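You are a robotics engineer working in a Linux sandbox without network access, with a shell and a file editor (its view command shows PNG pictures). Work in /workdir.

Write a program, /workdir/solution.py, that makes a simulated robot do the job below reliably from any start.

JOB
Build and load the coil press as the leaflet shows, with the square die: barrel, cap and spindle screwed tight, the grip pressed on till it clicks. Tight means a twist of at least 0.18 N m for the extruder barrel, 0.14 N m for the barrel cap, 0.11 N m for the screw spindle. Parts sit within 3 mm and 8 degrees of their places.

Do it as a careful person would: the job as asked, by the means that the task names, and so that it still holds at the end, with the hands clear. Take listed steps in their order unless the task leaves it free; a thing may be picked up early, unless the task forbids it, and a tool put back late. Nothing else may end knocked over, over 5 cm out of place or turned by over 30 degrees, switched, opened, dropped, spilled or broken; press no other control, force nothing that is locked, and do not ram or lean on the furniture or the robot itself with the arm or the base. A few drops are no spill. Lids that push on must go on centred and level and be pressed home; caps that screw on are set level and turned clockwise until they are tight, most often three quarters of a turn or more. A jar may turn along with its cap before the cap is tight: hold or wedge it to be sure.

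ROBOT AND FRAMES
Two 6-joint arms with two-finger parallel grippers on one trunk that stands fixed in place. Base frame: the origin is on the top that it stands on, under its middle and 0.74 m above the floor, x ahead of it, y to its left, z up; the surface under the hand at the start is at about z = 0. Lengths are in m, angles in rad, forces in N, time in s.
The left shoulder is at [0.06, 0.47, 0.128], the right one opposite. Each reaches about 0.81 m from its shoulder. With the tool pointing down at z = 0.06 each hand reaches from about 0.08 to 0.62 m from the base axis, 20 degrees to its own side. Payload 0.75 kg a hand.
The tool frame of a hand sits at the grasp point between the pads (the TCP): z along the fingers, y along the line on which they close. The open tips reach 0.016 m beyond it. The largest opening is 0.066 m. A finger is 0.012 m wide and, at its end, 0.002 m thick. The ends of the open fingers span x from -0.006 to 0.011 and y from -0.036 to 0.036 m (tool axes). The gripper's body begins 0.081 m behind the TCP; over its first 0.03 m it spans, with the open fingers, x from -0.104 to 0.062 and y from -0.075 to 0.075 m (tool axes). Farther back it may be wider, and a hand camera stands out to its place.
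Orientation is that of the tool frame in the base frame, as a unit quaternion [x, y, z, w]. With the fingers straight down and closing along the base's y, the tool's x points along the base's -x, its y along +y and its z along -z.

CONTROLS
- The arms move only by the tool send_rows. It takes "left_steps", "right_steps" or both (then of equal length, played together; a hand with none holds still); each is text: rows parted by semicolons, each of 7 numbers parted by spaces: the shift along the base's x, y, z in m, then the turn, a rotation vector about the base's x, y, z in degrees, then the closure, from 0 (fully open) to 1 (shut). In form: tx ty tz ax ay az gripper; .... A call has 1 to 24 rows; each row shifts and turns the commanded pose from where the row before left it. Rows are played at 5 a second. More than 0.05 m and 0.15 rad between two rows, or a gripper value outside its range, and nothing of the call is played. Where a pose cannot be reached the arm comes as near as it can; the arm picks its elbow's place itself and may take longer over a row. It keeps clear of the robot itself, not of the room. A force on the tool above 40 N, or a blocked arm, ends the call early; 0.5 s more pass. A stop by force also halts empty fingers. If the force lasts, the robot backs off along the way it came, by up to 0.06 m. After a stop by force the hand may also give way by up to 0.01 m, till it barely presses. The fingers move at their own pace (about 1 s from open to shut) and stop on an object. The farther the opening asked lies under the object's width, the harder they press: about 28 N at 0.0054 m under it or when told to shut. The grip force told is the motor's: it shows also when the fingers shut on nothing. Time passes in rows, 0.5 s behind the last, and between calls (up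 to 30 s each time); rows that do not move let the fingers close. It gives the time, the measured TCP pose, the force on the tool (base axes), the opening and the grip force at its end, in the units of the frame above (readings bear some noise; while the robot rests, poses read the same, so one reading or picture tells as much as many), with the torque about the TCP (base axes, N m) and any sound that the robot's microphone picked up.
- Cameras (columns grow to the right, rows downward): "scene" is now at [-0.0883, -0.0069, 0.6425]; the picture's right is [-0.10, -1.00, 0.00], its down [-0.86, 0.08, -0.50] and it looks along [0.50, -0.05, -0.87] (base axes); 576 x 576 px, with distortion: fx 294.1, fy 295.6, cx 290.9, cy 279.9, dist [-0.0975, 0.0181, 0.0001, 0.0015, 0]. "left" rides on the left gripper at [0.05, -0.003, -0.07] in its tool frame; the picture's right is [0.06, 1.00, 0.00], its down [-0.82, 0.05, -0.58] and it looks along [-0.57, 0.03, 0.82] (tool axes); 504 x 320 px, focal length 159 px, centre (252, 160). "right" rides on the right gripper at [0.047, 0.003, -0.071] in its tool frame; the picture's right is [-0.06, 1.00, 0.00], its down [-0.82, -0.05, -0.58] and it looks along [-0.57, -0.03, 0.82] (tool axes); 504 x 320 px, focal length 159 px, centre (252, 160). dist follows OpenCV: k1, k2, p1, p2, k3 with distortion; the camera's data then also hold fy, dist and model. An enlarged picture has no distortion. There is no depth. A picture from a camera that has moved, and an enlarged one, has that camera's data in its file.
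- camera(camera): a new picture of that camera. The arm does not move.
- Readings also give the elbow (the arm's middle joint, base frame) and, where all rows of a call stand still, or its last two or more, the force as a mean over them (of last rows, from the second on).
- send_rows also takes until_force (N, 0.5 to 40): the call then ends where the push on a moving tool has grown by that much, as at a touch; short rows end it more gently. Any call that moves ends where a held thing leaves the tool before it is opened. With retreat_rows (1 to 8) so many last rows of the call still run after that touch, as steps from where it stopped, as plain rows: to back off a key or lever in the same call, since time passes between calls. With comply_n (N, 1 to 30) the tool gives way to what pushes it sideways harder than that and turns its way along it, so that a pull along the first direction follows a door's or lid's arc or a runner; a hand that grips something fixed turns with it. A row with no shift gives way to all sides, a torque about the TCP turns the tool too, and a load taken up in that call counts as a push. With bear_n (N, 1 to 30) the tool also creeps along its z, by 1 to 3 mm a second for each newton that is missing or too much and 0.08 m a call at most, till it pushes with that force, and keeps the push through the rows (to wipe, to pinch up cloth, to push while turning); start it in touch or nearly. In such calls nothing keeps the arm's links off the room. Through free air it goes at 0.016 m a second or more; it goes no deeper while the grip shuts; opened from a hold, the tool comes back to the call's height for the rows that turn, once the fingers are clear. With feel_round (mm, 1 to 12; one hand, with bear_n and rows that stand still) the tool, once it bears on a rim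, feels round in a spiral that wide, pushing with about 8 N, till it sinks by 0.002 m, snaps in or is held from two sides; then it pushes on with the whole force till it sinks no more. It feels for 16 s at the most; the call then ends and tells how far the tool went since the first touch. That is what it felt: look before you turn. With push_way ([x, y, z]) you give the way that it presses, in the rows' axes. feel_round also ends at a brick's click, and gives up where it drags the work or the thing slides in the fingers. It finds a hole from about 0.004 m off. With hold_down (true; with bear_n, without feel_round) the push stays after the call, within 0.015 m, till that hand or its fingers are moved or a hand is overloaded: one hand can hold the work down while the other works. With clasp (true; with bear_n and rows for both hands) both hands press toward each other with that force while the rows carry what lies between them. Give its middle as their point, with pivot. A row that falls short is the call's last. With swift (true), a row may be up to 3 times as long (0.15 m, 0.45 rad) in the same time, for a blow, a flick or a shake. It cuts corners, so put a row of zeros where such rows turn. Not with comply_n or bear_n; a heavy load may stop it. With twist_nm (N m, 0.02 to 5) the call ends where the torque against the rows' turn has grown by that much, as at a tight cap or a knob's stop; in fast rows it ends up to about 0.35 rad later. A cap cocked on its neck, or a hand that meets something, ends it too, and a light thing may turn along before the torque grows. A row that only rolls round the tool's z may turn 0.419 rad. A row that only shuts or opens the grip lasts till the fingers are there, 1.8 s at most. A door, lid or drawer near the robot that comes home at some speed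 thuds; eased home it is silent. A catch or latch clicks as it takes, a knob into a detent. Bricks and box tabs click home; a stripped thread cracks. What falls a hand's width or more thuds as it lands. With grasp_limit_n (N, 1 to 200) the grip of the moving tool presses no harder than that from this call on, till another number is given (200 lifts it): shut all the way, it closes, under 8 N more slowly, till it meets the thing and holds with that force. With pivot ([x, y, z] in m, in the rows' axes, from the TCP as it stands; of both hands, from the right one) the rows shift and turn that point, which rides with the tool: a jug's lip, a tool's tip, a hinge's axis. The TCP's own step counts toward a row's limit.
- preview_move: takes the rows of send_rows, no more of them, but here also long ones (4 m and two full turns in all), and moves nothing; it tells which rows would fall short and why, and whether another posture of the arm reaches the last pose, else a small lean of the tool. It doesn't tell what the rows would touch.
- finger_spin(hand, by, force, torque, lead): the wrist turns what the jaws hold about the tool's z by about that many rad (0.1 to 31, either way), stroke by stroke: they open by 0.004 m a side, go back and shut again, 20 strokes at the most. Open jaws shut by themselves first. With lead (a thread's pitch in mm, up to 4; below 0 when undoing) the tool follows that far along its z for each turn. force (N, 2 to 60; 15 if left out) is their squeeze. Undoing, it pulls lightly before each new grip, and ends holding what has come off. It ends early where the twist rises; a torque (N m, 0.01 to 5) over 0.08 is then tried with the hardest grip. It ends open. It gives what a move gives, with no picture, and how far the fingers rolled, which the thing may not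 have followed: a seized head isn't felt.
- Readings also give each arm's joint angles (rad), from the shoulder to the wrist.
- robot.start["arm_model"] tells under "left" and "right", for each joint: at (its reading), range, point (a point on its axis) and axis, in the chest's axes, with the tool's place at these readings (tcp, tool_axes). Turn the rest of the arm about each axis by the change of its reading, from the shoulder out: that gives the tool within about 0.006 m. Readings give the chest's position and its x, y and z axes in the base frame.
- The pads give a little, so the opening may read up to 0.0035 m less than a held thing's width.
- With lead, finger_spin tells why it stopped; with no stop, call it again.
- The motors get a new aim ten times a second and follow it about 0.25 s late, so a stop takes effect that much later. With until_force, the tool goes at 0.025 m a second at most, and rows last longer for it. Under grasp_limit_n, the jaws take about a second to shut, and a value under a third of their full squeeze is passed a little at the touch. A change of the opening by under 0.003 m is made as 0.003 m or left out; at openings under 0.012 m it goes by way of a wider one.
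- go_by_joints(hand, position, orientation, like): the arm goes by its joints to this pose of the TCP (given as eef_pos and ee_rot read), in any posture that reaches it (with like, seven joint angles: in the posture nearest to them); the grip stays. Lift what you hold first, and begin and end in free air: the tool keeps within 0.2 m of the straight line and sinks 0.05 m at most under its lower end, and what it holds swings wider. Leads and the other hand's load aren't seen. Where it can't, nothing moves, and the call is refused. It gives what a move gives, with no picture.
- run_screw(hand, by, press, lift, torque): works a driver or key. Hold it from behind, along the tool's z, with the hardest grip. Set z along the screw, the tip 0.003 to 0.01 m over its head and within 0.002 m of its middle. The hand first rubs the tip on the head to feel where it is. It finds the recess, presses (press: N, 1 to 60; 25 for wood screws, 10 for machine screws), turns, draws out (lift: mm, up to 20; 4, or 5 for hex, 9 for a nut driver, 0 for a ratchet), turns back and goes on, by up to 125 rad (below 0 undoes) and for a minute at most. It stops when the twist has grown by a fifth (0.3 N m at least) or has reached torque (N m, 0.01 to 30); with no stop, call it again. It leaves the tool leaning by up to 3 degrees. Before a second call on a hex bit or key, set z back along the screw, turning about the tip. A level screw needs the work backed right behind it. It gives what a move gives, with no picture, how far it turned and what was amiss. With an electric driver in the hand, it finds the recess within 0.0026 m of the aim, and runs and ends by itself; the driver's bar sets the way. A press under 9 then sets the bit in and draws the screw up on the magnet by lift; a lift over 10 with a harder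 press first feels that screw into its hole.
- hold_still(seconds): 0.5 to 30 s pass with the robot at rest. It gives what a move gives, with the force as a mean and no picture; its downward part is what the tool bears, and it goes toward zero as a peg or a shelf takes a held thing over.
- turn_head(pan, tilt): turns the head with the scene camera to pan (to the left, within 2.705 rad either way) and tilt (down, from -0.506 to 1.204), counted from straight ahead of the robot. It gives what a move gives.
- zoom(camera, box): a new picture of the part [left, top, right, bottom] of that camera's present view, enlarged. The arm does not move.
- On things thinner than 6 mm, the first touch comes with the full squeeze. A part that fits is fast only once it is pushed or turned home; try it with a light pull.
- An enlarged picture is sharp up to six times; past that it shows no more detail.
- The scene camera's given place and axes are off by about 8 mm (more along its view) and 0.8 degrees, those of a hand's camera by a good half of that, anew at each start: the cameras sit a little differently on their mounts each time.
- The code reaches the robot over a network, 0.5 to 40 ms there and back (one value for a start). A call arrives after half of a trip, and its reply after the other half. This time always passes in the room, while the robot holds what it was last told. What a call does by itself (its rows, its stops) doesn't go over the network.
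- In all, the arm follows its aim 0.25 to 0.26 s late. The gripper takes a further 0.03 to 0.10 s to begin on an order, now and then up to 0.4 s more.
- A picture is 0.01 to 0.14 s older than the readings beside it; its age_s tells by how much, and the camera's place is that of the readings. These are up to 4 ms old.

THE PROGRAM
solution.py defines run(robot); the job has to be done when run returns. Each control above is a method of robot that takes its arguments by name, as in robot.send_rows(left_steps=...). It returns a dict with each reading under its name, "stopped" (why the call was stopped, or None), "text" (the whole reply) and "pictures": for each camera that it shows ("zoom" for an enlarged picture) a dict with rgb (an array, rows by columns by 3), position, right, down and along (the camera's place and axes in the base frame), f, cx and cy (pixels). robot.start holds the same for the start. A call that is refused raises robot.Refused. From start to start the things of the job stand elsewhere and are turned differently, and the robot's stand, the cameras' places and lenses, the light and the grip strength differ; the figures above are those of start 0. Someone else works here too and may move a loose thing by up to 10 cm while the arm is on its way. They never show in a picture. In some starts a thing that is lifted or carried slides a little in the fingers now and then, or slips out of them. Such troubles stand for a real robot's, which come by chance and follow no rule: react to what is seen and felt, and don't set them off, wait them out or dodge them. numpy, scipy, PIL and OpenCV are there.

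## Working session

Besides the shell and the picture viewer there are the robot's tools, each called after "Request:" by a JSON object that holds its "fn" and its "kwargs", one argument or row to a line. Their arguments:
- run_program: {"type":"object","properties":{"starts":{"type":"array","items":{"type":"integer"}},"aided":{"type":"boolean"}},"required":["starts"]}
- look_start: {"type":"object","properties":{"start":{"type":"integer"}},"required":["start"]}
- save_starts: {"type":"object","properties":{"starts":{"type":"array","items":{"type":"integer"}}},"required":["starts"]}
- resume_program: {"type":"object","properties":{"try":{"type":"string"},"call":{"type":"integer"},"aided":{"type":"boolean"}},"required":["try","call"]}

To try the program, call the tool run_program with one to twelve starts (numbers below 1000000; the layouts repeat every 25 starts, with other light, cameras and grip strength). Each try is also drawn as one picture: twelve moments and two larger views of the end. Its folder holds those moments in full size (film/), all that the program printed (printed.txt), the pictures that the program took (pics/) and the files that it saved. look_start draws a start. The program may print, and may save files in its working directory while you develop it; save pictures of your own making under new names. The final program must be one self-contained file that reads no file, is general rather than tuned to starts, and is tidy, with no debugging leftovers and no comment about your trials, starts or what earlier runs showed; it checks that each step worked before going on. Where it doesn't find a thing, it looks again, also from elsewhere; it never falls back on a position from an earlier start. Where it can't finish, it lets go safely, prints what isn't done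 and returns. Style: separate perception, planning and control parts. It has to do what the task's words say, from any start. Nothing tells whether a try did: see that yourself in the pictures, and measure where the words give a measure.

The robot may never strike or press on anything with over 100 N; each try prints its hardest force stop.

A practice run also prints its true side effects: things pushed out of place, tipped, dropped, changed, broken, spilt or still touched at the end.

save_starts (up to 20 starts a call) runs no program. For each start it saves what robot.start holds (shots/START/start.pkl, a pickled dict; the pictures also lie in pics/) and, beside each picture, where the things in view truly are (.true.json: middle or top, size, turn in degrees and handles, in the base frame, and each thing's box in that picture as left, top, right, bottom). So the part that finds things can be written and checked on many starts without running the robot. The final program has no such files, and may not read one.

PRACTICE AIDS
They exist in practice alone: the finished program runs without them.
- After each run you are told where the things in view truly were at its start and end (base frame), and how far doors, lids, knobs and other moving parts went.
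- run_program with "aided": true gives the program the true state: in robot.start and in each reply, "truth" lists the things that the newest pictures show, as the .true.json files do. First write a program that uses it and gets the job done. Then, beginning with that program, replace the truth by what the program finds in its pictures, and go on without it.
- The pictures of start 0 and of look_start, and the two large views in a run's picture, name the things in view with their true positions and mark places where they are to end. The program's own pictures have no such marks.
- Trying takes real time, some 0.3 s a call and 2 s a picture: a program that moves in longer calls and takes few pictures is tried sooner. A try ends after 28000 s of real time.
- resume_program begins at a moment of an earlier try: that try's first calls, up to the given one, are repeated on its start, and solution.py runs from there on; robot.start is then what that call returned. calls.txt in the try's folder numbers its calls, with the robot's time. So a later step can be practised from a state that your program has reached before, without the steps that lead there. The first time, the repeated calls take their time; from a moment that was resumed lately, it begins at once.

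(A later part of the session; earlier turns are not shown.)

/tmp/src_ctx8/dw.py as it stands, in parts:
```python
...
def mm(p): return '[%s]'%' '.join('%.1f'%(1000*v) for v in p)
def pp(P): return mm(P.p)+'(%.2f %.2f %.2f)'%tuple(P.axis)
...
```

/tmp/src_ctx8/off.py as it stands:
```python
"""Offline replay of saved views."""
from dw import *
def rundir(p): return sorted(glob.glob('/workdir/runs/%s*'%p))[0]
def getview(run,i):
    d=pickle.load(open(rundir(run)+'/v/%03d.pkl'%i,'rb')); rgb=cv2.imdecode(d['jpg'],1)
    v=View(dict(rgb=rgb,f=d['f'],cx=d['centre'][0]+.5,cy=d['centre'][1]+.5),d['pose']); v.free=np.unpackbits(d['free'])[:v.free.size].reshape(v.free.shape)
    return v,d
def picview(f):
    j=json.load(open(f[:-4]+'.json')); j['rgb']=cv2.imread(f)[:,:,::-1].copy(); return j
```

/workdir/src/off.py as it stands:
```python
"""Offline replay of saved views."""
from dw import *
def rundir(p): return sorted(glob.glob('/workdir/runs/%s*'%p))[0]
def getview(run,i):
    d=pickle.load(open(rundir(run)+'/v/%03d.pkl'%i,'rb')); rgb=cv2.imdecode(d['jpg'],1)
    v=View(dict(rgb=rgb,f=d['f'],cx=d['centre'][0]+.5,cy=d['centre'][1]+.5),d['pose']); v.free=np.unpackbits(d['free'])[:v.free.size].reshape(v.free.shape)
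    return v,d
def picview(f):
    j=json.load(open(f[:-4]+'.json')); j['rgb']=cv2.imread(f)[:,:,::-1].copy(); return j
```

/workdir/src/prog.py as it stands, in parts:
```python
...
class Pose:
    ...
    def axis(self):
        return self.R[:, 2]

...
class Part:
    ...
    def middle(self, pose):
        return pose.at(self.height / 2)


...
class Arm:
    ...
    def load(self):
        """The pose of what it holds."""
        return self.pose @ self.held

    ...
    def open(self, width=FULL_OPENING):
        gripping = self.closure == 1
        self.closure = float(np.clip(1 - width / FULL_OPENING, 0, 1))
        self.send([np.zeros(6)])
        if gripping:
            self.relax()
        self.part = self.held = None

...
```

```bash
cd /workdir && cat src/p2_vision.py
```

```text
# ======================================================================================
# Perception
# ======================================================================================

# Mean and spread of log(R/G), log(G/B) and log brightness over the picture's median.
COLOURS = {
    "brass": ((0.39, 1.10, 0.0), (0.14, 0.33, 3.0)),
    "red": ((1.05, 0.30, 0.0), (0.22, 0.17, 3.0)),
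    "clay": ((0.78, 0.55, 0.0), (0.12, 0.14, 3.0)),
    "blue": ((-0.30, -0.45, 0.0), (0.25, 0.28, 3.0)),
    "green": ((-0.08, 0.28, -0.5), (0.09, 0.13, 0.8)),
    "white": ((0.12, 0.23, 0.45), (0.06, 0.08, 0.45)),
    "steel": ((0.18, 0.27, 0.0), (0.2, 0.22, 3.0)),
    "black": ((0.17, 0.2, -1.4), (0.2, 0.25, 0.45)),
    "wood": ((0.52, 0.68, 0.0), (0.09, 0.14, 3.0)),
}
TABLE_HUE = np.float32([0.21, 0.32])

# How far a fit may stray from its guess: along the frame's axes, and about them.
FREE = np.array([0.02, 0.02, 0.02, 0.2, 0.2, 0.2])
CLOSE = np.array([0.004, 0.004, 0.004, 0.2, 0.2, 0.2])
RESTING = np.array([0.02, 0.02, 0.004, 0.2, 0.2, 0.2])
STANDING = np.array([0.02, 0.02, 0.02, 0.03, 0.03, 0.2])
UPRIGHT = np.array([0.02, 0.02, 0.02, 0.005, 0.005, 0.2])
LEVEL = np.array([0.02, 0.02, 0.02, 0.0015, 0.0015, 0.2])
FLAT = np.array([0.05, 0.05, 0.002, 0.005, 0.005, 0.2])


class View:
    """An undistorted picture and the pose of its camera in the working frame."""

    def __init__(self, picture, pose=None):
        self.rgb = picture["rgb"]
        self.f = picture["f"]
        self.centre = np.array([picture["cx"], picture["cy"]]) - 0.5
        self.pose = pose or camera_pose(picture)
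        self.size = np.array(self.rgb.shape[1::-1])
        self.free = np.ones(self.rgb.shape[:2], np.uint8)
        self._maps = {}

    def project(self, points):
        local = (np.asarray(points) - self.pose.p) @ self.pose.R
        return self.f * local[..., :2] / np.maximum(local[..., 2:], 1e-3) + self.centre

    @property
    def matrix(self):
        return np.array([[self.f, 0, self.centre[0]], [0, self.f, self.centre[1]], [0, 0, 1]])

    def ray(self, pixel):
        return self.pose.R @ np.append((np.asarray(pixel) - self.centre) / self.f, 1)

    def on_level(self, pixel, height):
        ray = self.ray(pixel)
        return self.pose.p + ray * (height - self.pose.p[2]) / ray[2]

    def pixel_size(self, point):
        return float((point - self.pose.p) @ self.pose.axis) / self.f

    def hide(self, points, margin=4):
        """Ignore from now on what lies behind the convex body that the points span."""
        hull = cv2.convexHull(np.clip(self.project(points), -9000, 9000).astype(np.int32))
        cv2.fillConvexPoly(self.free, hull, 0)
        cv2.polylines(self.free, [hull], True, 0, 2 * margin)
        self._maps = {}

    def hide_body(self, shape, pose, margin=4):
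        for z0, z1, _, outer in shape.tubes:
            self.hide(pose([outer * heading(a) + z * Z for a in around(16) for z in (z0, z1)]), margin)
        for box in shape.boxes:
            self.hide(pose(list(product(*box.T))), margin)

    def hide_mask(self, mask, margin=4):
        self.free[cv2.dilate(mask, np.ones((2 * margin + 1,) * 2)) > 0] = 0
        self._maps = {}

    def shows(self, pixels):
        within = ((pixels > 3) & (pixels < self.size - 4)).all(-1)
        x, y = np.clip(np.round(pixels).astype(int), 0, self.size - 1).T
        return within & (self.free[y, x] > 0)

    @cached_property
    def tone(self):
        return cv2.GaussianBlur(np.log(self.rgb.astype(np.float32) + 25), (0, 0), 1.0)

    @cached_property
    def chroma(self):
        level = np.log(cv2.GaussianBlur(self.rgb.astype(np.float32), (0, 0), 1.2) + 4)
        red, green, blue = cv2.split(level)
        light = np.maximum(green - np.percentile(green[::4, ::4], 60), -1.4)
        return np.dstack([red - green, green - blue, light]).astype(np.float32)

    def likeness(self, colour):
        """How well each pixel fits one of the COLOURS, from 0 to 1."""
        if colour not in self._maps:
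            mean, spread = np.float32(COLOURS[colour])
            off = (((self.chroma - mean) / spread) ** 2).sum(2)
            self._maps[colour] = 1 / (1 + (off / 3) ** 2)
        return self._maps[colour]

    def oriented_edges(self, shrink):
        """Edge evidence for eight directions of the normal, in a picture shrunk so often."""
        if shrink not in self._maps:
            small = shrunk(self.tone, shrink)
            gx, gy = cv2.Sobel(small, -1, 1, 0) / 8, cv2.Sobel(small, -1, 0, 1) / 8
            xx, yy, xy = (gx * gx).sum(2), (gy * gy).sum(2), (gx * gy).sum(2)
            hidden = shrunk(self.free.astype(np.float32), shrink) < 0.99
            maps = []
            for twice in around(8):
                along = (xx - yy) * np.cos(twice) + 2 * xy * np.sin(twice)
                evidence = np.float32(np.maximum(along, 0) ** 2 / (xx + yy + 0.03 ** 2) ** 2)
                evidence = cv2.blur(cv2.dilate(evidence, np.ones((2, 2))), (2, 2), anchor=(0, 0))
                maps.append(np.where(hidden, np.float32(0.3), evidence))
            self._maps[shrink] = maps
        return self._maps[shrink]

    def nearest_edges(self, pixels, normals, spread):
        """For each pixel, the offset along its normal to the best edge, and its strength."""
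        steps = np.arange(-int(2.5 * spread) - 3, int(2.5 * spread) + 4)
        across = normals[:, ::-1] * [1, -1]
        grid = (pixels[:, None, None] + normals[:, None, None] * steps[:, None, None]
                + across[:, None, None] * np.array([-2, 0, 2])[:, None])
        grid = grid.reshape(len(pixels), -1, 2).astype(np.float32)
        tones = cv2.remap(self.tone, grid, None, cv2.INTER_LINEAR, None, cv2.BORDER_REPLICATE)
        tones = tones.reshape(len(pixels), -1, 3, 3).mean(2)
        slope = np.linalg.norm(tones[:, 2:] - tones[:, :-2], axis=2) / 2
        before, here, after = slope[:, :-2], slope[:, 1:-1], slope[:, 2:]
        strength = ((here >= before) & (here > after)) * here ** 2 / (here ** 2 + 0.025 ** 2)
        best = (strength * np.exp(-0.5 * (steps[2:-2] / spread) ** 2)).argmax(1)
        pick = np.arange(len(pixels)), best
        bend = np.minimum(before[pick] - 2 * here[pick] + after[pick], -1e-9)
        offsets = steps[2:-2][best] + np.clip(0.5 * (before[pick] - after[pick]) / bend, -1, 1)
        return offsets, strength[pick] * self.shows(pixels + normals * offsets[:, None])


def camera_pose(picture):
    axes = np.column_stack([picture["right"], picture["down"], picture["along"]])
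    return Pose(Rotation.from_matrix(axes).as_matrix(), picture["position"])


def overhead(views, low, high, grain=0.0008):
    """Views from one place, joined to a view straight down on the table from low to high."""
    eye = views[0].pose.p
    columns, rows = np.round((np.subtract(high, low) / grain)[::-1]).astype(int)
    cy, cx = (np.array(high) - eye[:2]) / grain
    whole = View({"rgb": np.zeros((rows, columns, 3), np.uint8), "f": eye[2] / grain,
                  "cx": cx, "cy": cy}, Pose(np.column_stack([-Y, -X, -Z]), eye))
    whole.free[:] = 0
    for view in sorted(views, key=lambda view: view.f):
        rgb = cv2.GaussianBlur(view.rgb, (0, 0), max(0.4 * view.f / whole.f, 0.3))
        warp = whole.matrix @ whole.pose.R.T @ view.pose.R @ np.linalg.inv(view.matrix)
        inside = cv2.warpPerspective(np.pad(view.free[3:-3, 3:-3], 3), warp, (columns, rows)) > 0
        whole.rgb[inside] = cv2.warpPerspective(rgb, warp, (columns, rows))[inside]
        whole.free[inside] = 1
    whole.chroma[..., :2] += TABLE_HUE - np.median(whole.chroma[whole.free > 0][::9, :2], axis=0)
    return whole


def shrunk(image, times):
    rows, columns = image.shape[0] // times, image.shape[1] // times
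    return cv2.resize(image[:rows * times, :columns * times], (columns, rows),
                      interpolation=cv2.INTER_AREA)


@dataclass
class Sighting:
    pose: Pose
    edges: float = 0.0      # share of the expected edges that the picture bears out
    colour: float = 0.0     # share of the body that has the expected colour
    all_round: float = 0.0  # like edges, but low if one side of the body is hidden or lacking

    @property
    def score(self):
        return self.all_round * (0.3 + 0.7 * self.colour)

    @property
    def sure(self):
        """Whether a sighting from close by can be trusted."""
        return self.score > 0.4 and self.edges + self.score > 0.92


def sectors(pixels, normals):
    """Masks that part edge pixels by their direction from the middle and by the way they run."""
    ways = pixels - (pixels.min(0) + pixels.max(0)) / 2
    along = np.linalg.eigh(np.cov(ways.T))[1][:, 1]
    axes = np.column_stack([along, along[::-1] * [1, -1]])
    ways = ways @ axes / (np.abs(ways @ axes).max(0) + 1e-9)
    sector = np.round(np.arctan2(ways[:, 1], ways[:, 0]) / np.pi * 4) % 8
    sector += 8 * (np.abs(normals @ along) > 0.6)
    return [sector == value for value in np.unique(sector)]


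def all_round(means, masks):
    """A mean of sectors' means that the weakest pull down."""
    weights = [min(mask.sum(), 10) for mask in masks]
    return np.exp(np.average(np.log(np.add(means, 0.15)), axis=0, weights=weights)) - 0.15


def edges_in_picture(view, shape, pose, spacing, ribs_below=0.0):
    """The shape's visible edge points, about spacing pixels apart: place, pixel and normal."""
    size = view.pixel_size(pose(shape.hull.mean(0)))
    points, tangents = shape.edges(pose.inv(view.pose.p), max(spacing * size, 0.0005),
                                   size < ribs_below)
    points = pose(points)
    pixels = view.project(points)
    along = view.project(points + 1e-4 * tangents @ pose.R.T) - pixels
    along /= np.linalg.norm(along, axis=1, keepdims=True) + 1e-12
    return points, pixels, along[:, ::-1] * [1, -1]


def slide_to_match(view, shape, colour, pose, radius):
    """Shift a pose across the line of sight, by radius at most, to where it fits best."""
    middle = pose(shape.hull.mean(0))
    size = view.pixel_size(middle)
    shrink = int(np.clip(round(0.0008 / size), 1, 4))
    reach = int(min(radius / (size * shrink), 110)) + 1
    _, pixels, normals = edges_in_picture(view, shape, pose, 4 * shrink, 0.001)
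    maps = view.oriented_edges(shrink)
    bins = np.round(np.arctan2(normals[:, 1], normals[:, 0]) / np.pi * 8).astype(int) % 8

    def gather(layers, places, outside):
        total = np.full((2 * reach + 1,) * 2, outside * len(places), np.float32)
        for layer, (x, y) in zip(layers, np.round((places + 0.5) / shrink - 0.5).astype(int)):
            patch = layer[max(y - reach, 0):max(y + reach + 1, 0),
                          max(x - reach, 0):max(x + reach + 1, 0)]
            top, left = max(reach - y, 0), max(reach - x, 0)
            total[top:top + patch.shape[0], left:left + patch.shape[1]] += patch - outside
        return total / max(len(places), 1)

    masks = sectors(pixels, normals)
    score = all_round([gather([maps[b] for b in bins[mask]], pixels[mask], 0.15) for mask in masks],
                      masks)
    if colour:
        tint = shrunk(np.where(view.free, view.likeness(colour), np.float32(0.4)), shrink)
        core = view.project(pose(shape.core))
        score *= 0.3 + 0.7 * gather([tint] * len(core), core, 0.2)
    row, column = np.unravel_index(score.argmax(), score.shape)
    pixel = view.project(middle) + shrink * np.array([column - reach, row - reach])
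    shift = view.pose.p + view.ray(pixel) * size * view.f - middle
    return float(score.max()), pose.shifted(shift)


def fit_edges(view, shape, pose, spreads, prior, doubt):
    """Refine a pose until the shape's edges lie on the picture's, held loosely to a prior."""
    middle = shape.hull.mean(0)
    for spread in spreads:
        points, pixels, normals = edges_in_picture(view, shape, pose, 4, 0.00055 * (spread < 3))
        if view.shows(pixels).sum() < 8:
            break
        offsets, weights = view.nearest_edges(pixels, normals, spread)
        weights = weights * view.shows(pixels)
        local = (points - view.pose.p) @ view.pose.R
        depth = local[:, 2:]
        slope = np.hstack([normals, -(normals * local[:, :2]).sum(1, keepdims=True) / depth])
        slope = slope * view.f / depth @ view.pose.R.T
        centre = pose(middle)
        jacobian = np.hstack([slope, np.cross(points - centre, slope)])
        pull = 2 * spread ** 2 / doubt ** 2
        wanted = np.r_[prior(middle) - centre, rotvec(prior.R @ pose.R.T)]
        step = np.zeros(6)
        for _ in range(4):
            trust = weights / (1 + ((offsets - jacobian @ step) / (0.5 * spread)) ** 2)
            step = np.linalg.solve(jacobian.T * trust @ jacobian + np.diag(pull),
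                                   jacobian.T @ (trust * offsets) + pull * wanted)
        pose = pose.turned(rot(step[3:]), centre).shifted(step[:3])
    return pose


def judge(view, shape, colour, pose):
    _, pixels, normals = edges_in_picture(view, shape, pose, 3, 0.001)
    shown = view.shows(pixels)
    if shown.sum() < 8:
        return Sighting(pose)
    offsets, strength = view.nearest_edges(pixels[shown], normals[shown], 1.5)
    tint = 1.0
    if colour:
        core = view.project(pose(shape.core))
        x, y = np.round(core[view.shows(core)]).astype(int).T
        tint = float(view.likeness(colour)[y, x].mean()) if len(x) else 0.5
    support, masks = np.full(len(pixels), 0.25), sectors(pixels, normals)
    support[shown] = strength * np.exp(-0.5 * offsets ** 2)
    return Sighting(pose, float(support[shown].mean()), tint,
                    float(all_round([support[mask].mean() for mask in masks], masks)))


def locate(view, shape, colour, guesses, radius, doubt=FREE, keep=4):
    """The best sighting of a shape within radius of any of the guessed poses."""
    middle = shape.hull.mean(0)
    if radius > 0:
        slid = sorted((slide_to_match(view, shape, colour, guess, radius) for guess in guesses),
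                      key=lambda match: -match[0])
        guesses = [pose for _, pose in slid[:keep]]
    wide = float(np.clip(0.0016 / view.pixel_size(guesses[0](middle)), 2.5, 7))

    def refine(pose, prior, first):
        spreads = np.geomspace(first, 1.3, 3 + int(first))
        return judge(view, shape, colour, fit_edges(view, shape, pose, spreads, prior, doubt)), prior

    best, prior = max((refine(pose, pose, wide) for pose in guesses), key=lambda s: s[0].score)
    # A fit may stop short in distance, and that of a long shape in its direction: start again.
    shares = [share for share in (-0.08, -0.045, -0.02, 0, 0.02, 0.045, 0.08)
              if abs(share) * norm(best.pose(middle) - view.pose.p) < 2 * doubt[2]]
    restarts = [product(shares, [0], [0])]
    if np.ptp(shape.hull[:, 2]) > 0.075 and doubt[3] > 0.1:
        restarts = [product([0], [0], (-0.13, -0.08, -0.04, 0.04, 0.08, 0.13)),
                    product(shares, (-0.16, -0.08, 0, 0.08, 0.16), [0])]
    for changes in restarts:
        first, centre = best.pose, best.pose(middle)
        sight = centre - view.pose.p
        for share, tilt, roll in changes:
            turn = rot(tilt * unit(np.cross(first.axis, sight)) + roll * unit(sight))
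            start = first.turned(turn, centre).shifted(share * sight)
            if radius > 0 or doubt is RESTING:
                _, start = slide_to_match(view, shape, None, start, 0.005)
            best = max(best, refine(start, prior, max(wide / 2, 2))[0], key=lambda s: s.score)
    return best


def peaks(view, colour, size, count):
    """Pixels amid the patches, so many pixels wide, that have most of a colour and of edges."""
    size = int(np.clip(size, 5, 150))
    tint = shrunk(view.likeness(colour) * view.free, 2)
    busy = np.max(view.oriented_edges(2), axis=0) * shrunk(view.free, 2)
    worth = cv2.blur(tint, (size // 3 + 1,) * 2) * cv2.blur(busy, (size // 2 + 3,) * 2)
    found = []
    for _ in range(count):
        _, _, _, pixel = cv2.minMaxLoc(worth)
        found.append(2 * np.array(pixel))
        cv2.circle(worth, pixel, int(0.45 * size), 0, -1)
    return found


def scan(view, part, floor):
    """The likeliest sightings of a loose part anywhere in a view; floor gives the support's height."""
    rise = min(part.height, part.width) / 2 + 0.008 * (part.height < 0.01)
    size = max(part.width, 0.036) / view.pixel_size(view.on_level(view.size / 2, 0))
    dull = part.colour in ("steel", "white")
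    matches = []
    for pixel in peaks(view, part.colour, size, 20 if dull else 5):
        middle = view.on_level(pixel, floor(view.on_level(pixel, rise)) + rise)
        if view.ray(pixel)[2] < -0.3:
            matches += [slide_to_match(view, part.shape, part.colour, guess,
                                       max(0.5 * part.height, 0.025))
                        for guess in attitudes(part, middle)]
    groups = []
    for _, pose in sorted(matches, key=lambda match: -match[0]):
        near = [group for group in groups if norm(part.middle(pose) - part.middle(group[0])) < 0.025]
        if near:
            near[0].append(pose)
        elif len(groups) < 3 + dull:
            groups.append([pose])
    return [locate(view, part.shape, part.colour, group[:10 if dull else 4], 0, RESTING)
            for group in groups]


def find_parts(view, parts, floor, refuted=()):
    """Poses of loose parts in a view, other than the (part, point) pairs known to be false.

    The parts that stand out most claim their places first and are then hidden.
    """
    places, steel = {}, [BARREL, SPINDLE, ROUND_DIE]
    tinted = [part for part in parts if part not in steel]
    for some, least in [(tinted, 0.5), *(([part], 0.4) for part in steel), (parts, 0.3)]:
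        sightings = [(part, seen) for part in some if part in parts and part not in places
                     for seen in scan(view, part, floor)]
        for part, seen in sorted(sightings, key=lambda pair: -pair[1].score):
            if (part not in places and seen.score > least
                    and view.shows(view.project(seen.pose(part.shape.core))).mean() > 0.5
                    and all(other is not part or norm(part.middle(seen.pose) - point) > 0.02
                            for other, point in refuted)):
                places[part] = seen.pose
                view.hide_body(part.shape, seen.pose, 1)
    return places


def find_flat(view, shape, point, radius, step=0.06):
    """A sighting of a shape that stands flat within radius of a point, turned by up to a half turn."""
    guesses = [Pose(rot_z(yaw), point) for yaw in np.arange(0, np.pi, step)]
    return locate(view, shape, None, guesses, radius, FLAT, keep=8)


def find_board(coarse, fine, point):
    """The board in overhead views, whose scale is off by as much as the camera's height is."""
    rough = find_flat(coarse, BOARD.shape, point, 0.33).pose
    guesses = [rough.turned(rot_z(yaw), rough.p).shifted(share * (coarse.pose.p - rough.p))
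               for share in np.arange(-0.075, 0.076, 0.0125) for yaw in (-0.03, 0, 0.03)]
    slid = sorted((slide_to_match(coarse, BOARD.shape, None, guess, 0.06) for guess in guesses),
                  key=lambda match: -match[0])
    fits = [locate(coarse, BOARD.shape, None, [pose], 0, LEVEL).pose for _, pose in slid[:8]]
    return max((locate(fine, BOARD.shape, None, [pose], 0.005, UPRIGHT) for pose in fits),
               key=lambda seen: seen.score)


def patches(mask, least):
    """The connected patches of a mask that have more than so many pixels, the largest first."""
    mask = cv2.morphologyEx(mask.astype(np.uint8), cv2.MORPH_OPEN, np.ones((3, 3)))
    _, labels, stats, _ = cv2.connectedComponentsWithStats(mask)
    areas = stats[1:, cv2.CC_STAT_AREA]
    return [labels == 1 + i for i in np.argsort(-areas) if areas[i] > least]


def leaflet_faces(pose):
    """The corners of the leaflet's foot and of its sheet."""
    return np.split(pose(LEAFLET_EDGES.lines.reshape(-1, 3)), [8])


def find_leaflet(table):
    """The leaflet's pose in a coarse overhead view, where it is the largest pale patch."""
    redness, yellowness = cv2.split(table.chroma[..., :2] - TABLE_HUE)
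    pale = patches((redness + yellowness < -0.1) & (redness > -0.22) & (table.free > 0), 2000)
    if not pale:
        return None

    def misfit(pose):
        drawn = np.zeros(table.free.shape, np.uint8)
        for face in leaflet_faces(pose):
            cv2.fillConvexPoly(drawn, cv2.convexHull(table.project(face).astype(np.int32)), 1)
        return (drawn != pale[0]).sum()

    below = table.pose.p * [1, 1, 0]
    ways = np.array([table.on_level(pixel, 0) for pixel in np.argwhere(pale[0])[::10, ::-1]]) - below
    middle = below + unit(ways.mean(0)) * (np.linalg.norm(ways, axis=1).min() + 0.096)
    guesses = [slide_to_match(table, LEAFLET_EDGES, None, Pose(rot_z(yaw), middle), 0.08)[1]
               for yaw in around(100)]
    return locate(table, LEAFLET_EDGES, None, sorted(guesses, key=misfit)[:4], 0, FLAT).pose


def find_stand(table, press, floor):
    """The stand in an overhead view, by its green foot and the shape that rises from it."""
    outline = stacked([(press, 0), (block(75, 55, 13.5), 0)])
    feet = [table.on_level(pixel, 0.03) for pixel in peaks(table, "green", 110, 2)]
    rough = max((find_flat(table, outline, [*foot[:2], floor(foot)], 0.04, 0.13) for foot in feet),
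                key=lambda seen: seen.score)
    top = locate(table, press, None, [rough.pose], 0.025, FLAT).pose
    return max(rough, find_flat(table, outline, top.p, 0, 0.13), key=lambda seen: seen.score)


def find_cloths(table):
    """A mask of the large patches of an overhead view that are greener or bluer than wood."""
    odd = ((table.chroma[..., 0] < TABLE_HUE[0] - 0.25) & (table.free > 0)).astype(np.uint8)
    cloths = np.zeros(odd.shape, np.uint8)
    for patch in patches(cv2.morphologyEx(odd, cv2.MORPH_CLOSE, np.ones((15, 15))), 4500):
        closed = cv2.morphologyEx(patch.astype(np.uint8), cv2.MORPH_CLOSE, np.ones((45, 45)))
        outlines, _ = cv2.findContours(closed, cv2.RETR_EXTERNAL, cv2.CHAIN_APPROX_SIMPLE)
        cv2.drawContours(cloths, outlines, -1, 1, -1)
    return cloths


def find_floor(table):
    """A mask of the rug that an overhead view shows beyond the table's edge."""
    warmth = cv2.blur(table.chroma[..., :2] - TABLE_HUE, (9, 9))
    grain = cv2.resize(cv2.blur(np.max(table.oriented_edges(2), axis=0), (9, 9)), table.size)
    rug = ((warmth > 0.04) & (warmth < 0.35)).all(2) & (grain > 0.25) & (table.free > 0)
    beyond = [patch for patch in patches(rug, 15000) if patch[:40].any() or patch[-40:].any()]
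    return np.any([np.zeros(rug.shape), *beyond], axis=0).astype(np.uint8)


def find_mount(view, opening):
    """The hand camera's true pose in the tool frame, from where it sees the fingers."""
    guesses = [Pose(p=depth * view.pose.axis) for depth in np.arange(-0.02, 0.021, 0.002)]
    fingers = locate(view, finger_outline(opening), None, guesses, 0.02,
                     np.repeat([0.006, 0.004], 3), keep=5)
    return fingers.pose.inv @ view.pose, fingers.edges


def fit_offsets(chain, sightings, surveyed):
    """Joint zero errors that make all sightings of an upright landmark agree, and its place.

    A sighting is the joint angles as read and the landmark's pose in the tool frame.
    """
    doubt = np.radians([2.5, 1.5, 1.5, 5, 4, 4])

    def misfit(unknown):
        offsets, place = unknown[:6], unknown[6:]
        seen = [chain.forward(q + offsets) @ pose for q, pose in sightings]
        return np.concatenate([offsets / doubt, (place - surveyed) / [0.008, 0.008, 0.003],
                               *(np.r_[(pose.p - place) / 0.0007, pose.axis[:2] / 0.008]
                                 for pose in seen)])

    fit = least_squares(misfit, np.r_[np.zeros(6), surveyed], x_scale=0.01)
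    fit = least_squares(misfit, fit.x, x_scale=0.01, loss="soft_l1")
    return fit.x[:6], fit.x[6:], float(np.median(np.abs(fit.fun[9:])))
```

```bash
cd /workdir && ls runs | tail -20; cat exp/o3.py; cat exp/o7.py; nproc; free -g
```

```text
048_start0
049_start100
049_start101
049_start103
049_start108
049_start110
049_start115
050_start125
050_start126
050_start128
050_start133
050_start135
050_start140
051_start151
051_start152
051_start153
051_start160
051_start164
051_start165
052_start151
import sys; sys.path.insert(0,'/workdir/src')
from off import *
import copy
w=pickle.load(open(rundir('050_start135')+'/ck_setup.pkl','rb')); fix(w); L,R=w.arms
for a in w.arms: a.chain.shoulder[2]=.128
S.quiet=True; prog.ferrying=ferrying
from dw import _f
for s in map(int,sys.argv[1:]):
    f=glob.glob('/workdir/shots/%d/pics/*scene*.true.json'%s)[0]
    t=json.load(open(f)); t=t['things'] if isinstance(t,dict) else t
    d={x['name']:x for x in t}; W=World(); w.world=W; W.places[MAST]=Pose()
    def P(n,z=None):
        x=d[n]; c=np.array(x.get('centre') or x['top']); return Pose(rot_z(np.radians(x['yaw'])),[*c[:2],z])
    flip=s in(8,13)
    W.places[BOARD]=Pose(rot_z(np.pi/2),(0.19,-.025,0) if flip else (.51,-.075,0))
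    W.places[LEAFLET]=pickle.load(open(rundir('050_start133' if flip else '050_start125')+'/ck_setup.pkl','rb')).world.places[LEAFLET]
    st=P('extruder stand',.012); W.places[STAND]=st
    for p in CHARGE+[CAP,GRIP]:
        q=P(p.name,0); W.places[p]=q.shifted(W.floor(q.p)*Z)
    out=[]
    for p in CHARGE+[CAP,GRIP]:
        W.built=ORDER[:ORDER.index(p)]; W.move_press(st); t0=time.time()
        c=[Planner(W,a).delivery(p,W.places[p]).cost for a in w.arms]
        a=w.by_nearness(W.places[p].p)[0]
        fc=_f(W,p,a,w.builder).cost if min(c)>2.1 else 0
        out.append('%s %.1f/%.1f%s'%(p.name.split()[-1][:3],*c,' F%.1f'%fc if fc else '')+(' %.0fs'%(time.time()-t0) if time.time()-t0>8 else ''))
    print(s,' | '.join(out),flush=True)
import sys; sys.path.insert(0,'/workdir/src')
from off import *
def whyt(W,arm,part,t):
    hand=np.vstack([hand_spheres(approach_width(part)), hand_spheres(part.width)[:20]]); o={}
    for up in (0.004,.044):
        sp=arm_spheres(arm.chain,arm.chain.inverse(t.shifted(up*Z)),hand)
        for th,Q in W.places.items():
            if th is not part:
                d=th.shape.distance(Q.inv(sp[:,:3]))-sp[:,3]
                if d.min()<.002: o.setdefault(th.name[-6:],'%.0f@%d'%(d.min()*1000,d.argmin()))
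    return '%.1f%s'%(arm.chain.strain(t),''.join(' %s %s'%kv for kv in o.items()))
if __name__=='__main__':
  for run,ck,part,leans in (('051_start160','6',CAP,(32,46,56)),('051_start152','7',SPINDLE,(32,46,56,66))):
    w=pickle.load(open(rundir(run)+'/ck_%s.pkl'%ck,'rb')); W=w.world; arm=w.builder; print(run,'leaflet',pp(W.places[LEAFLET]),np.degrees(W.places[LEAFLET].yaw),'stand',pp(W.places[STAND]),arm.chain.shoulder)
    for lean in leans:
        way=grasp(part,0,np.radians(lean))
        for tg in Planner(W,arm).entries(part,way)[:6]:
            if round(np.degrees(wrap(tg.yaw-bearing(arm.chain.facing(tg.p))))) in (18,34,50): print(lean,[whyt(W,arm,part,(tg@way).turned(rot_z(-a),tg.p)) for a in (0,.5,1)])
2
               total        used        free      shared  buff/cache   available
Mem:               3           0           3           0           0           3
Swap:              0           0           0
```

```bash
cd /workdir && cp -r src /tmp/src_ctx9 && python - <<'E'
import json,glob
for s in (10,2):
    f=glob.glob('/workdir/shots/%d/pics/*scene*.true.json'%s)[0]
    t=json.load(open(f)); t=t['things'] if isinstance(t,dict) else t
    for x in t:
        if s==10 or any(k in x['name'] for k in('leaf','cloth','spin','board')): print(s,{k:v for k,v in x.items() if k not in('box','handles')})
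E
cat src/off.py; ls shots
```

```text
10 {'name': 'extruder stand', 'centre': [0.479, -0.107, 0.046], 'size': [0.15, 0.11, 0.068], 'yaw': 155.0, 'tilt': 0, 'foot_top_z': [0.012, 0.08]}
10 {'name': 'sealing ring', 'centre': [0.49, -0.345, 0.023], 'size': [0.056, 0.056, 0.005], 'yaw': 90.0, 'tilt': 0, 'foot_top_z': [0.02, 0.025]}
10 {'name': 'square die', 'centre': [0.58, -0.295, 0.023], 'size': [0.037, 0.037, 0.009], 'yaw': 90.0, 'tilt': 0, 'foot_top_z': [0.018, 0.027]}
10 {'name': 'terracotta clay plug', 'centre': [0.675, 0.029, 0.012], 'size': [0.032, 0.032, 0.024], 'yaw': -36.0, 'tilt': 0, 'foot_top_z': [0.0, 0.024]}
10 {'name': 'white clay plug', 'centre': [0.417, 0.027, 0.024], 'size': [0.032, 0.032, 0.024], 'yaw': 37.0, 'tilt': 0, 'foot_top_z': [0.012, 0.036]}
10 {'name': 'extruder piston', 'centre': [0.503, 0.048, 0.022], 'size': [0.032, 0.032, 0.02], 'yaw': -107.0, 'tilt': 0, 'foot_top_z': [0.012, 0.032]}
10 {'name': 'extruder barrel', 'centre': [0.652, -0.33, 0.032], 'size': [0.054, 0.054, 0.095], 'yaw': 6.0, 'tilt': 84, 'foot_top_z': [0.0, 0.064]}
10 {'name': 'barrel cap', 'centre': [0.408, 0.11, 0.023], 'size': [0.053, 0.053, 0.022], 'yaw': 134.0, 'tilt': 0, 'foot_top_z': [0.012, 0.034]}
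10 {'name': 'screw spindle', 'centre': [0.33, 0.238, 0.012], 'size': [0.028, 0.028, 0.078], 'yaw': 159.0, 'tilt': 81, 'foot_top_z': [-0.012, 0.036]}
10 {'name': 'black hand grip', 'centre': [0.583, 0.225, 0.022], 'size': [0.056, 0.056, 0.02], 'yaw': -102.0, 'tilt': 0, 'foot_top_z': [0.012, 0.032]}
10 {'name': 'coil press leaflet', 'centre': [0.206, -0.119, 0.133], 'size': [0.42, 0.193, 0.265], 'yaw': 102.0, 'tilt': 0, 'foot_top_z': [0.0, 0.265]}
10 {'name': 'coil press ware board', 'centre': [0.51, -0.075, 0.02], 'size': [0.68, 0.26, 0.04], 'yaw': 90.0, 'tilt': 0, 'foot_top_z': [0.0, 0.04]}
10 {'name': 'teal t-shirt', 'centre': [0.382, 0.415, 0.035], 'corners': [[0.491, 0.346, 0.003], [0.372, 0.528, 0.01], [0.274, 0.474, 0.004], [0.36, 0.325, 0.012]], 'top_z': 0.129, 'own_corners': [[0.462, 0.409, 0.002], [0.383, 0.389, 0.001], [0.364, 0.513, 0.001], [0.442, 0.342, 0.003]], 'lies_open': 0.18, 'neck': [0.289, 0.467, 0.002]}
10 {'name': 'strap die', 'centre': [0.58, -0.225, 0.023], 'size': [0.037, 0.036, 0.009], 'yaw': 90.0, 'tilt': 0, 'foot_top_z': [0.018, 0.027]}
10 {'name': 'round die', 'centre': [0.58, -0.365, 0.023], 'size': [0.037, 0.037, 0.009], 'yaw': 90.0, 'tilt': 0, 'foot_top_z': [0.018, 0.027]}
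10 {'name': 'blue towel', 'centre': [0.323, -0.541, 0.019], 'corners': [[0.439, -0.614, 0.005], [0.427, -0.51, 0.011], [0.216, -0.476, 0.002], [0.255, -0.625, 0.012]], 'top_z': 0.059, 'own_corners': [[0.266, -0.623, 0.001], [0.216, -0.476, 0.002], [0.312, -0.466, 0.029], [0.437, -0.581, 0.001]], 'lies_open': 0.25}
2 {'name': 'screw spindle', 'centre': [0.521, 0.29, 0.018], 'size': [0.028, 0.028, 0.078], 'yaw': 60.0, 'tilt': 70, 'foot_top_z': [-0.011, 0.047]}
2 {'name': 'coil press leaflet', 'centre': [0.244, -0.032, 0.133], 'size': [0.42, 0.193, 0.265], 'yaw': 93.0, 'tilt': 0, 'foot_top_z': [0.0, 0.265]}
2 {'name': 'coil press ware board', 'centre': [0.51, -0.075, 0.02], 'size': [0.68, 0.26, 0.04], 'yaw': 90.0, 'tilt': 0, 'foot_top_z': [0.0, 0.04]}
"""Offline replay of saved views."""
from dw import *
def rundir(p): return sorted(glob.glob('/workdir/runs/%s*'%p))[0]
def getview(run,i):
    d=pickle.load(open(rundir(run)+'/v/%03d.pkl'%i,'rb')); rgb=cv2.imdecode(d['jpg'],1)
    v=View(dict(rgb=rgb,f=d['f'],cx=d['centre'][0]+.5,cy=d['centre'][1]+.5),d['pose']); v.free=np.unpackbits(d['free'])[:v.free.size].reshape(v.free.shape)
    return v,d
def picview(f):
    j=json.load(open(f[:-4]+'.json')); j['rgb']=cv2.imread(f)[:,:,::-1].copy(); return j
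0
1
10
11
12
13
14
15
16
17
18
19
2
20
21
22
23
24
25
26
27
3
4
5
6
7
8
9
```

```bash
cd /workdir && cat > /tmp/a.py <<'E'
import sys; sys.path.insert(0,'/workdir/src')
from off import *
for run,s in (('051_start160',10),('051_start152',2),('051_start165',15),('051_start151',1),('051_start164',14),('050_start133',8)):
    w=pickle.load(open(rundir(run)+'/ck_setup.pkl','rb')); W=w.world
    t=json.load(open(glob.glob('/workdir/shots/%d/pics/*scene*.true.json'%s)[0])); t=t['things'] if isinstance(t,dict) else t
    d={x['name']:x for x in t}
    for p in (SPINDLE,BARREL):
        if p in W.places and p.name in d:
            P=W.places[p]; print(s,p.name,mm(p.middle(P)),'az %.0f el %.0f'%(np.degrees(np.arctan2(P.axis[1],P.axis[0])),np.degrees(np.arccos(P.axis[2]))),d[p.name]['centre'],d[p.name]['yaw'],d[p.name]['tilt'])
    print('  leaflet',pp(W.places[LEAFLET]),np.degrees(W.places[LEAFLET].yaw).round(),d['coil press leaflet']['centre'],d['coil press leaflet']['yaw'], 'shoulders',[a.chain.shoulder.round(3) for a in w.arms])
E
python /tmp/a.py
```

```text
10 screw spindle [322.8 245.0 13.7] az -89 el 86 [0.33, 0.238, 0.012] 159.0 81
10 extruder barrel [641.8 -325.5 32.8] az -172 el 84 [0.652, -0.33, 0.032] 6.0 84
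  leaflet [194.4 -117.1 -0.2](0.01 0.00 1.00) 102.0 [0.206, -0.119, 0.133] 102.0 shoulders [array([0.06, 0.47, 0.12]), array([ 0.06, -0.47,  0.13])]
2 screw spindle [537.4 291.9 14.4] az -86 el 73 [0.521, 0.29, 0.018] 60.0 70
2 extruder barrel [405.6 -332.1 33.2] az 134 el 100 [0.389, -0.328, 0.035] 101.0 99
  leaflet [255.9 -35.4 0.2](0.00 0.00 1.00) 93.0 [0.244, -0.032, 0.133] 93.0 shoulders [array([0.07, 0.46, 0.13]), array([ 0.07, -0.46,  0.13])]
15 screw spindle [423.7 177.8 14.0] az 127 el 86 [0.407, 0.18, 0.024] -118.0 81
15 extruder barrel [408.6 -248.1 34.8] az -69 el 95 [0.403, -0.245, 0.037] -139.0 95
  leaflet [228.8 -82.3 0.3](0.01 0.00 1.00) 87.0 [0.223, -0.082, 0.133] 88.0 shoulders [array([0.07, 0.47, 0.12]), array([ 0.07, -0.47,  0.13])]
1 screw spindle [614.4 252.3 26.5] az -72 el 72 [0.618, 0.256, 0.021] 129.0 70
1 extruder barrel [397.9 -269.7 35.1] az -173 el 97 [0.399, -0.265, 0.036] -172.0 97
  leaflet [210.1 -89.2 1.3](0.00 0.00 1.00) 90.0 [0.213, -0.087, 0.133] 90.0 shoulders [array([0.06, 0.47, 0.13]), array([ 0.06, -0.47,  0.13])]
14 screw spindle [449.3 256.2 24.8] az 18 el 81 [0.449, 0.255, 0.024] -93.0 81
14 extruder barrel [416.2 -246.4 27.1] az -25 el 91 [0.41, -0.244, 0.032] 65.0 90
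  leaflet [218.0 -30.1 0.8](0.00 0.00 1.00) 96.0 [0.217, -0.03, 0.133] 96.0 shoulders [array([0.06, 0.47, 0.13]), array([ 0.06, -0.47,  0.12])]
8 screw spindle [306.1 -283.7 24.9] az 100 el 81 [0.297, -0.283, 0.024] -8.0 81
8 extruder barrel [31.9 284.5 21.6] az -145 el 91 [0.022, 0.281, 0.029] 123.0 86
  leaflet [501.8 5.5 0.5](0.00 0.00 1.00) -90.0 [0.493, 0.004, 0.133] -88.0 shoulders [array([0.06, 0.46, 0.13]), array([ 0.06, -0.47,  0.13])]
```

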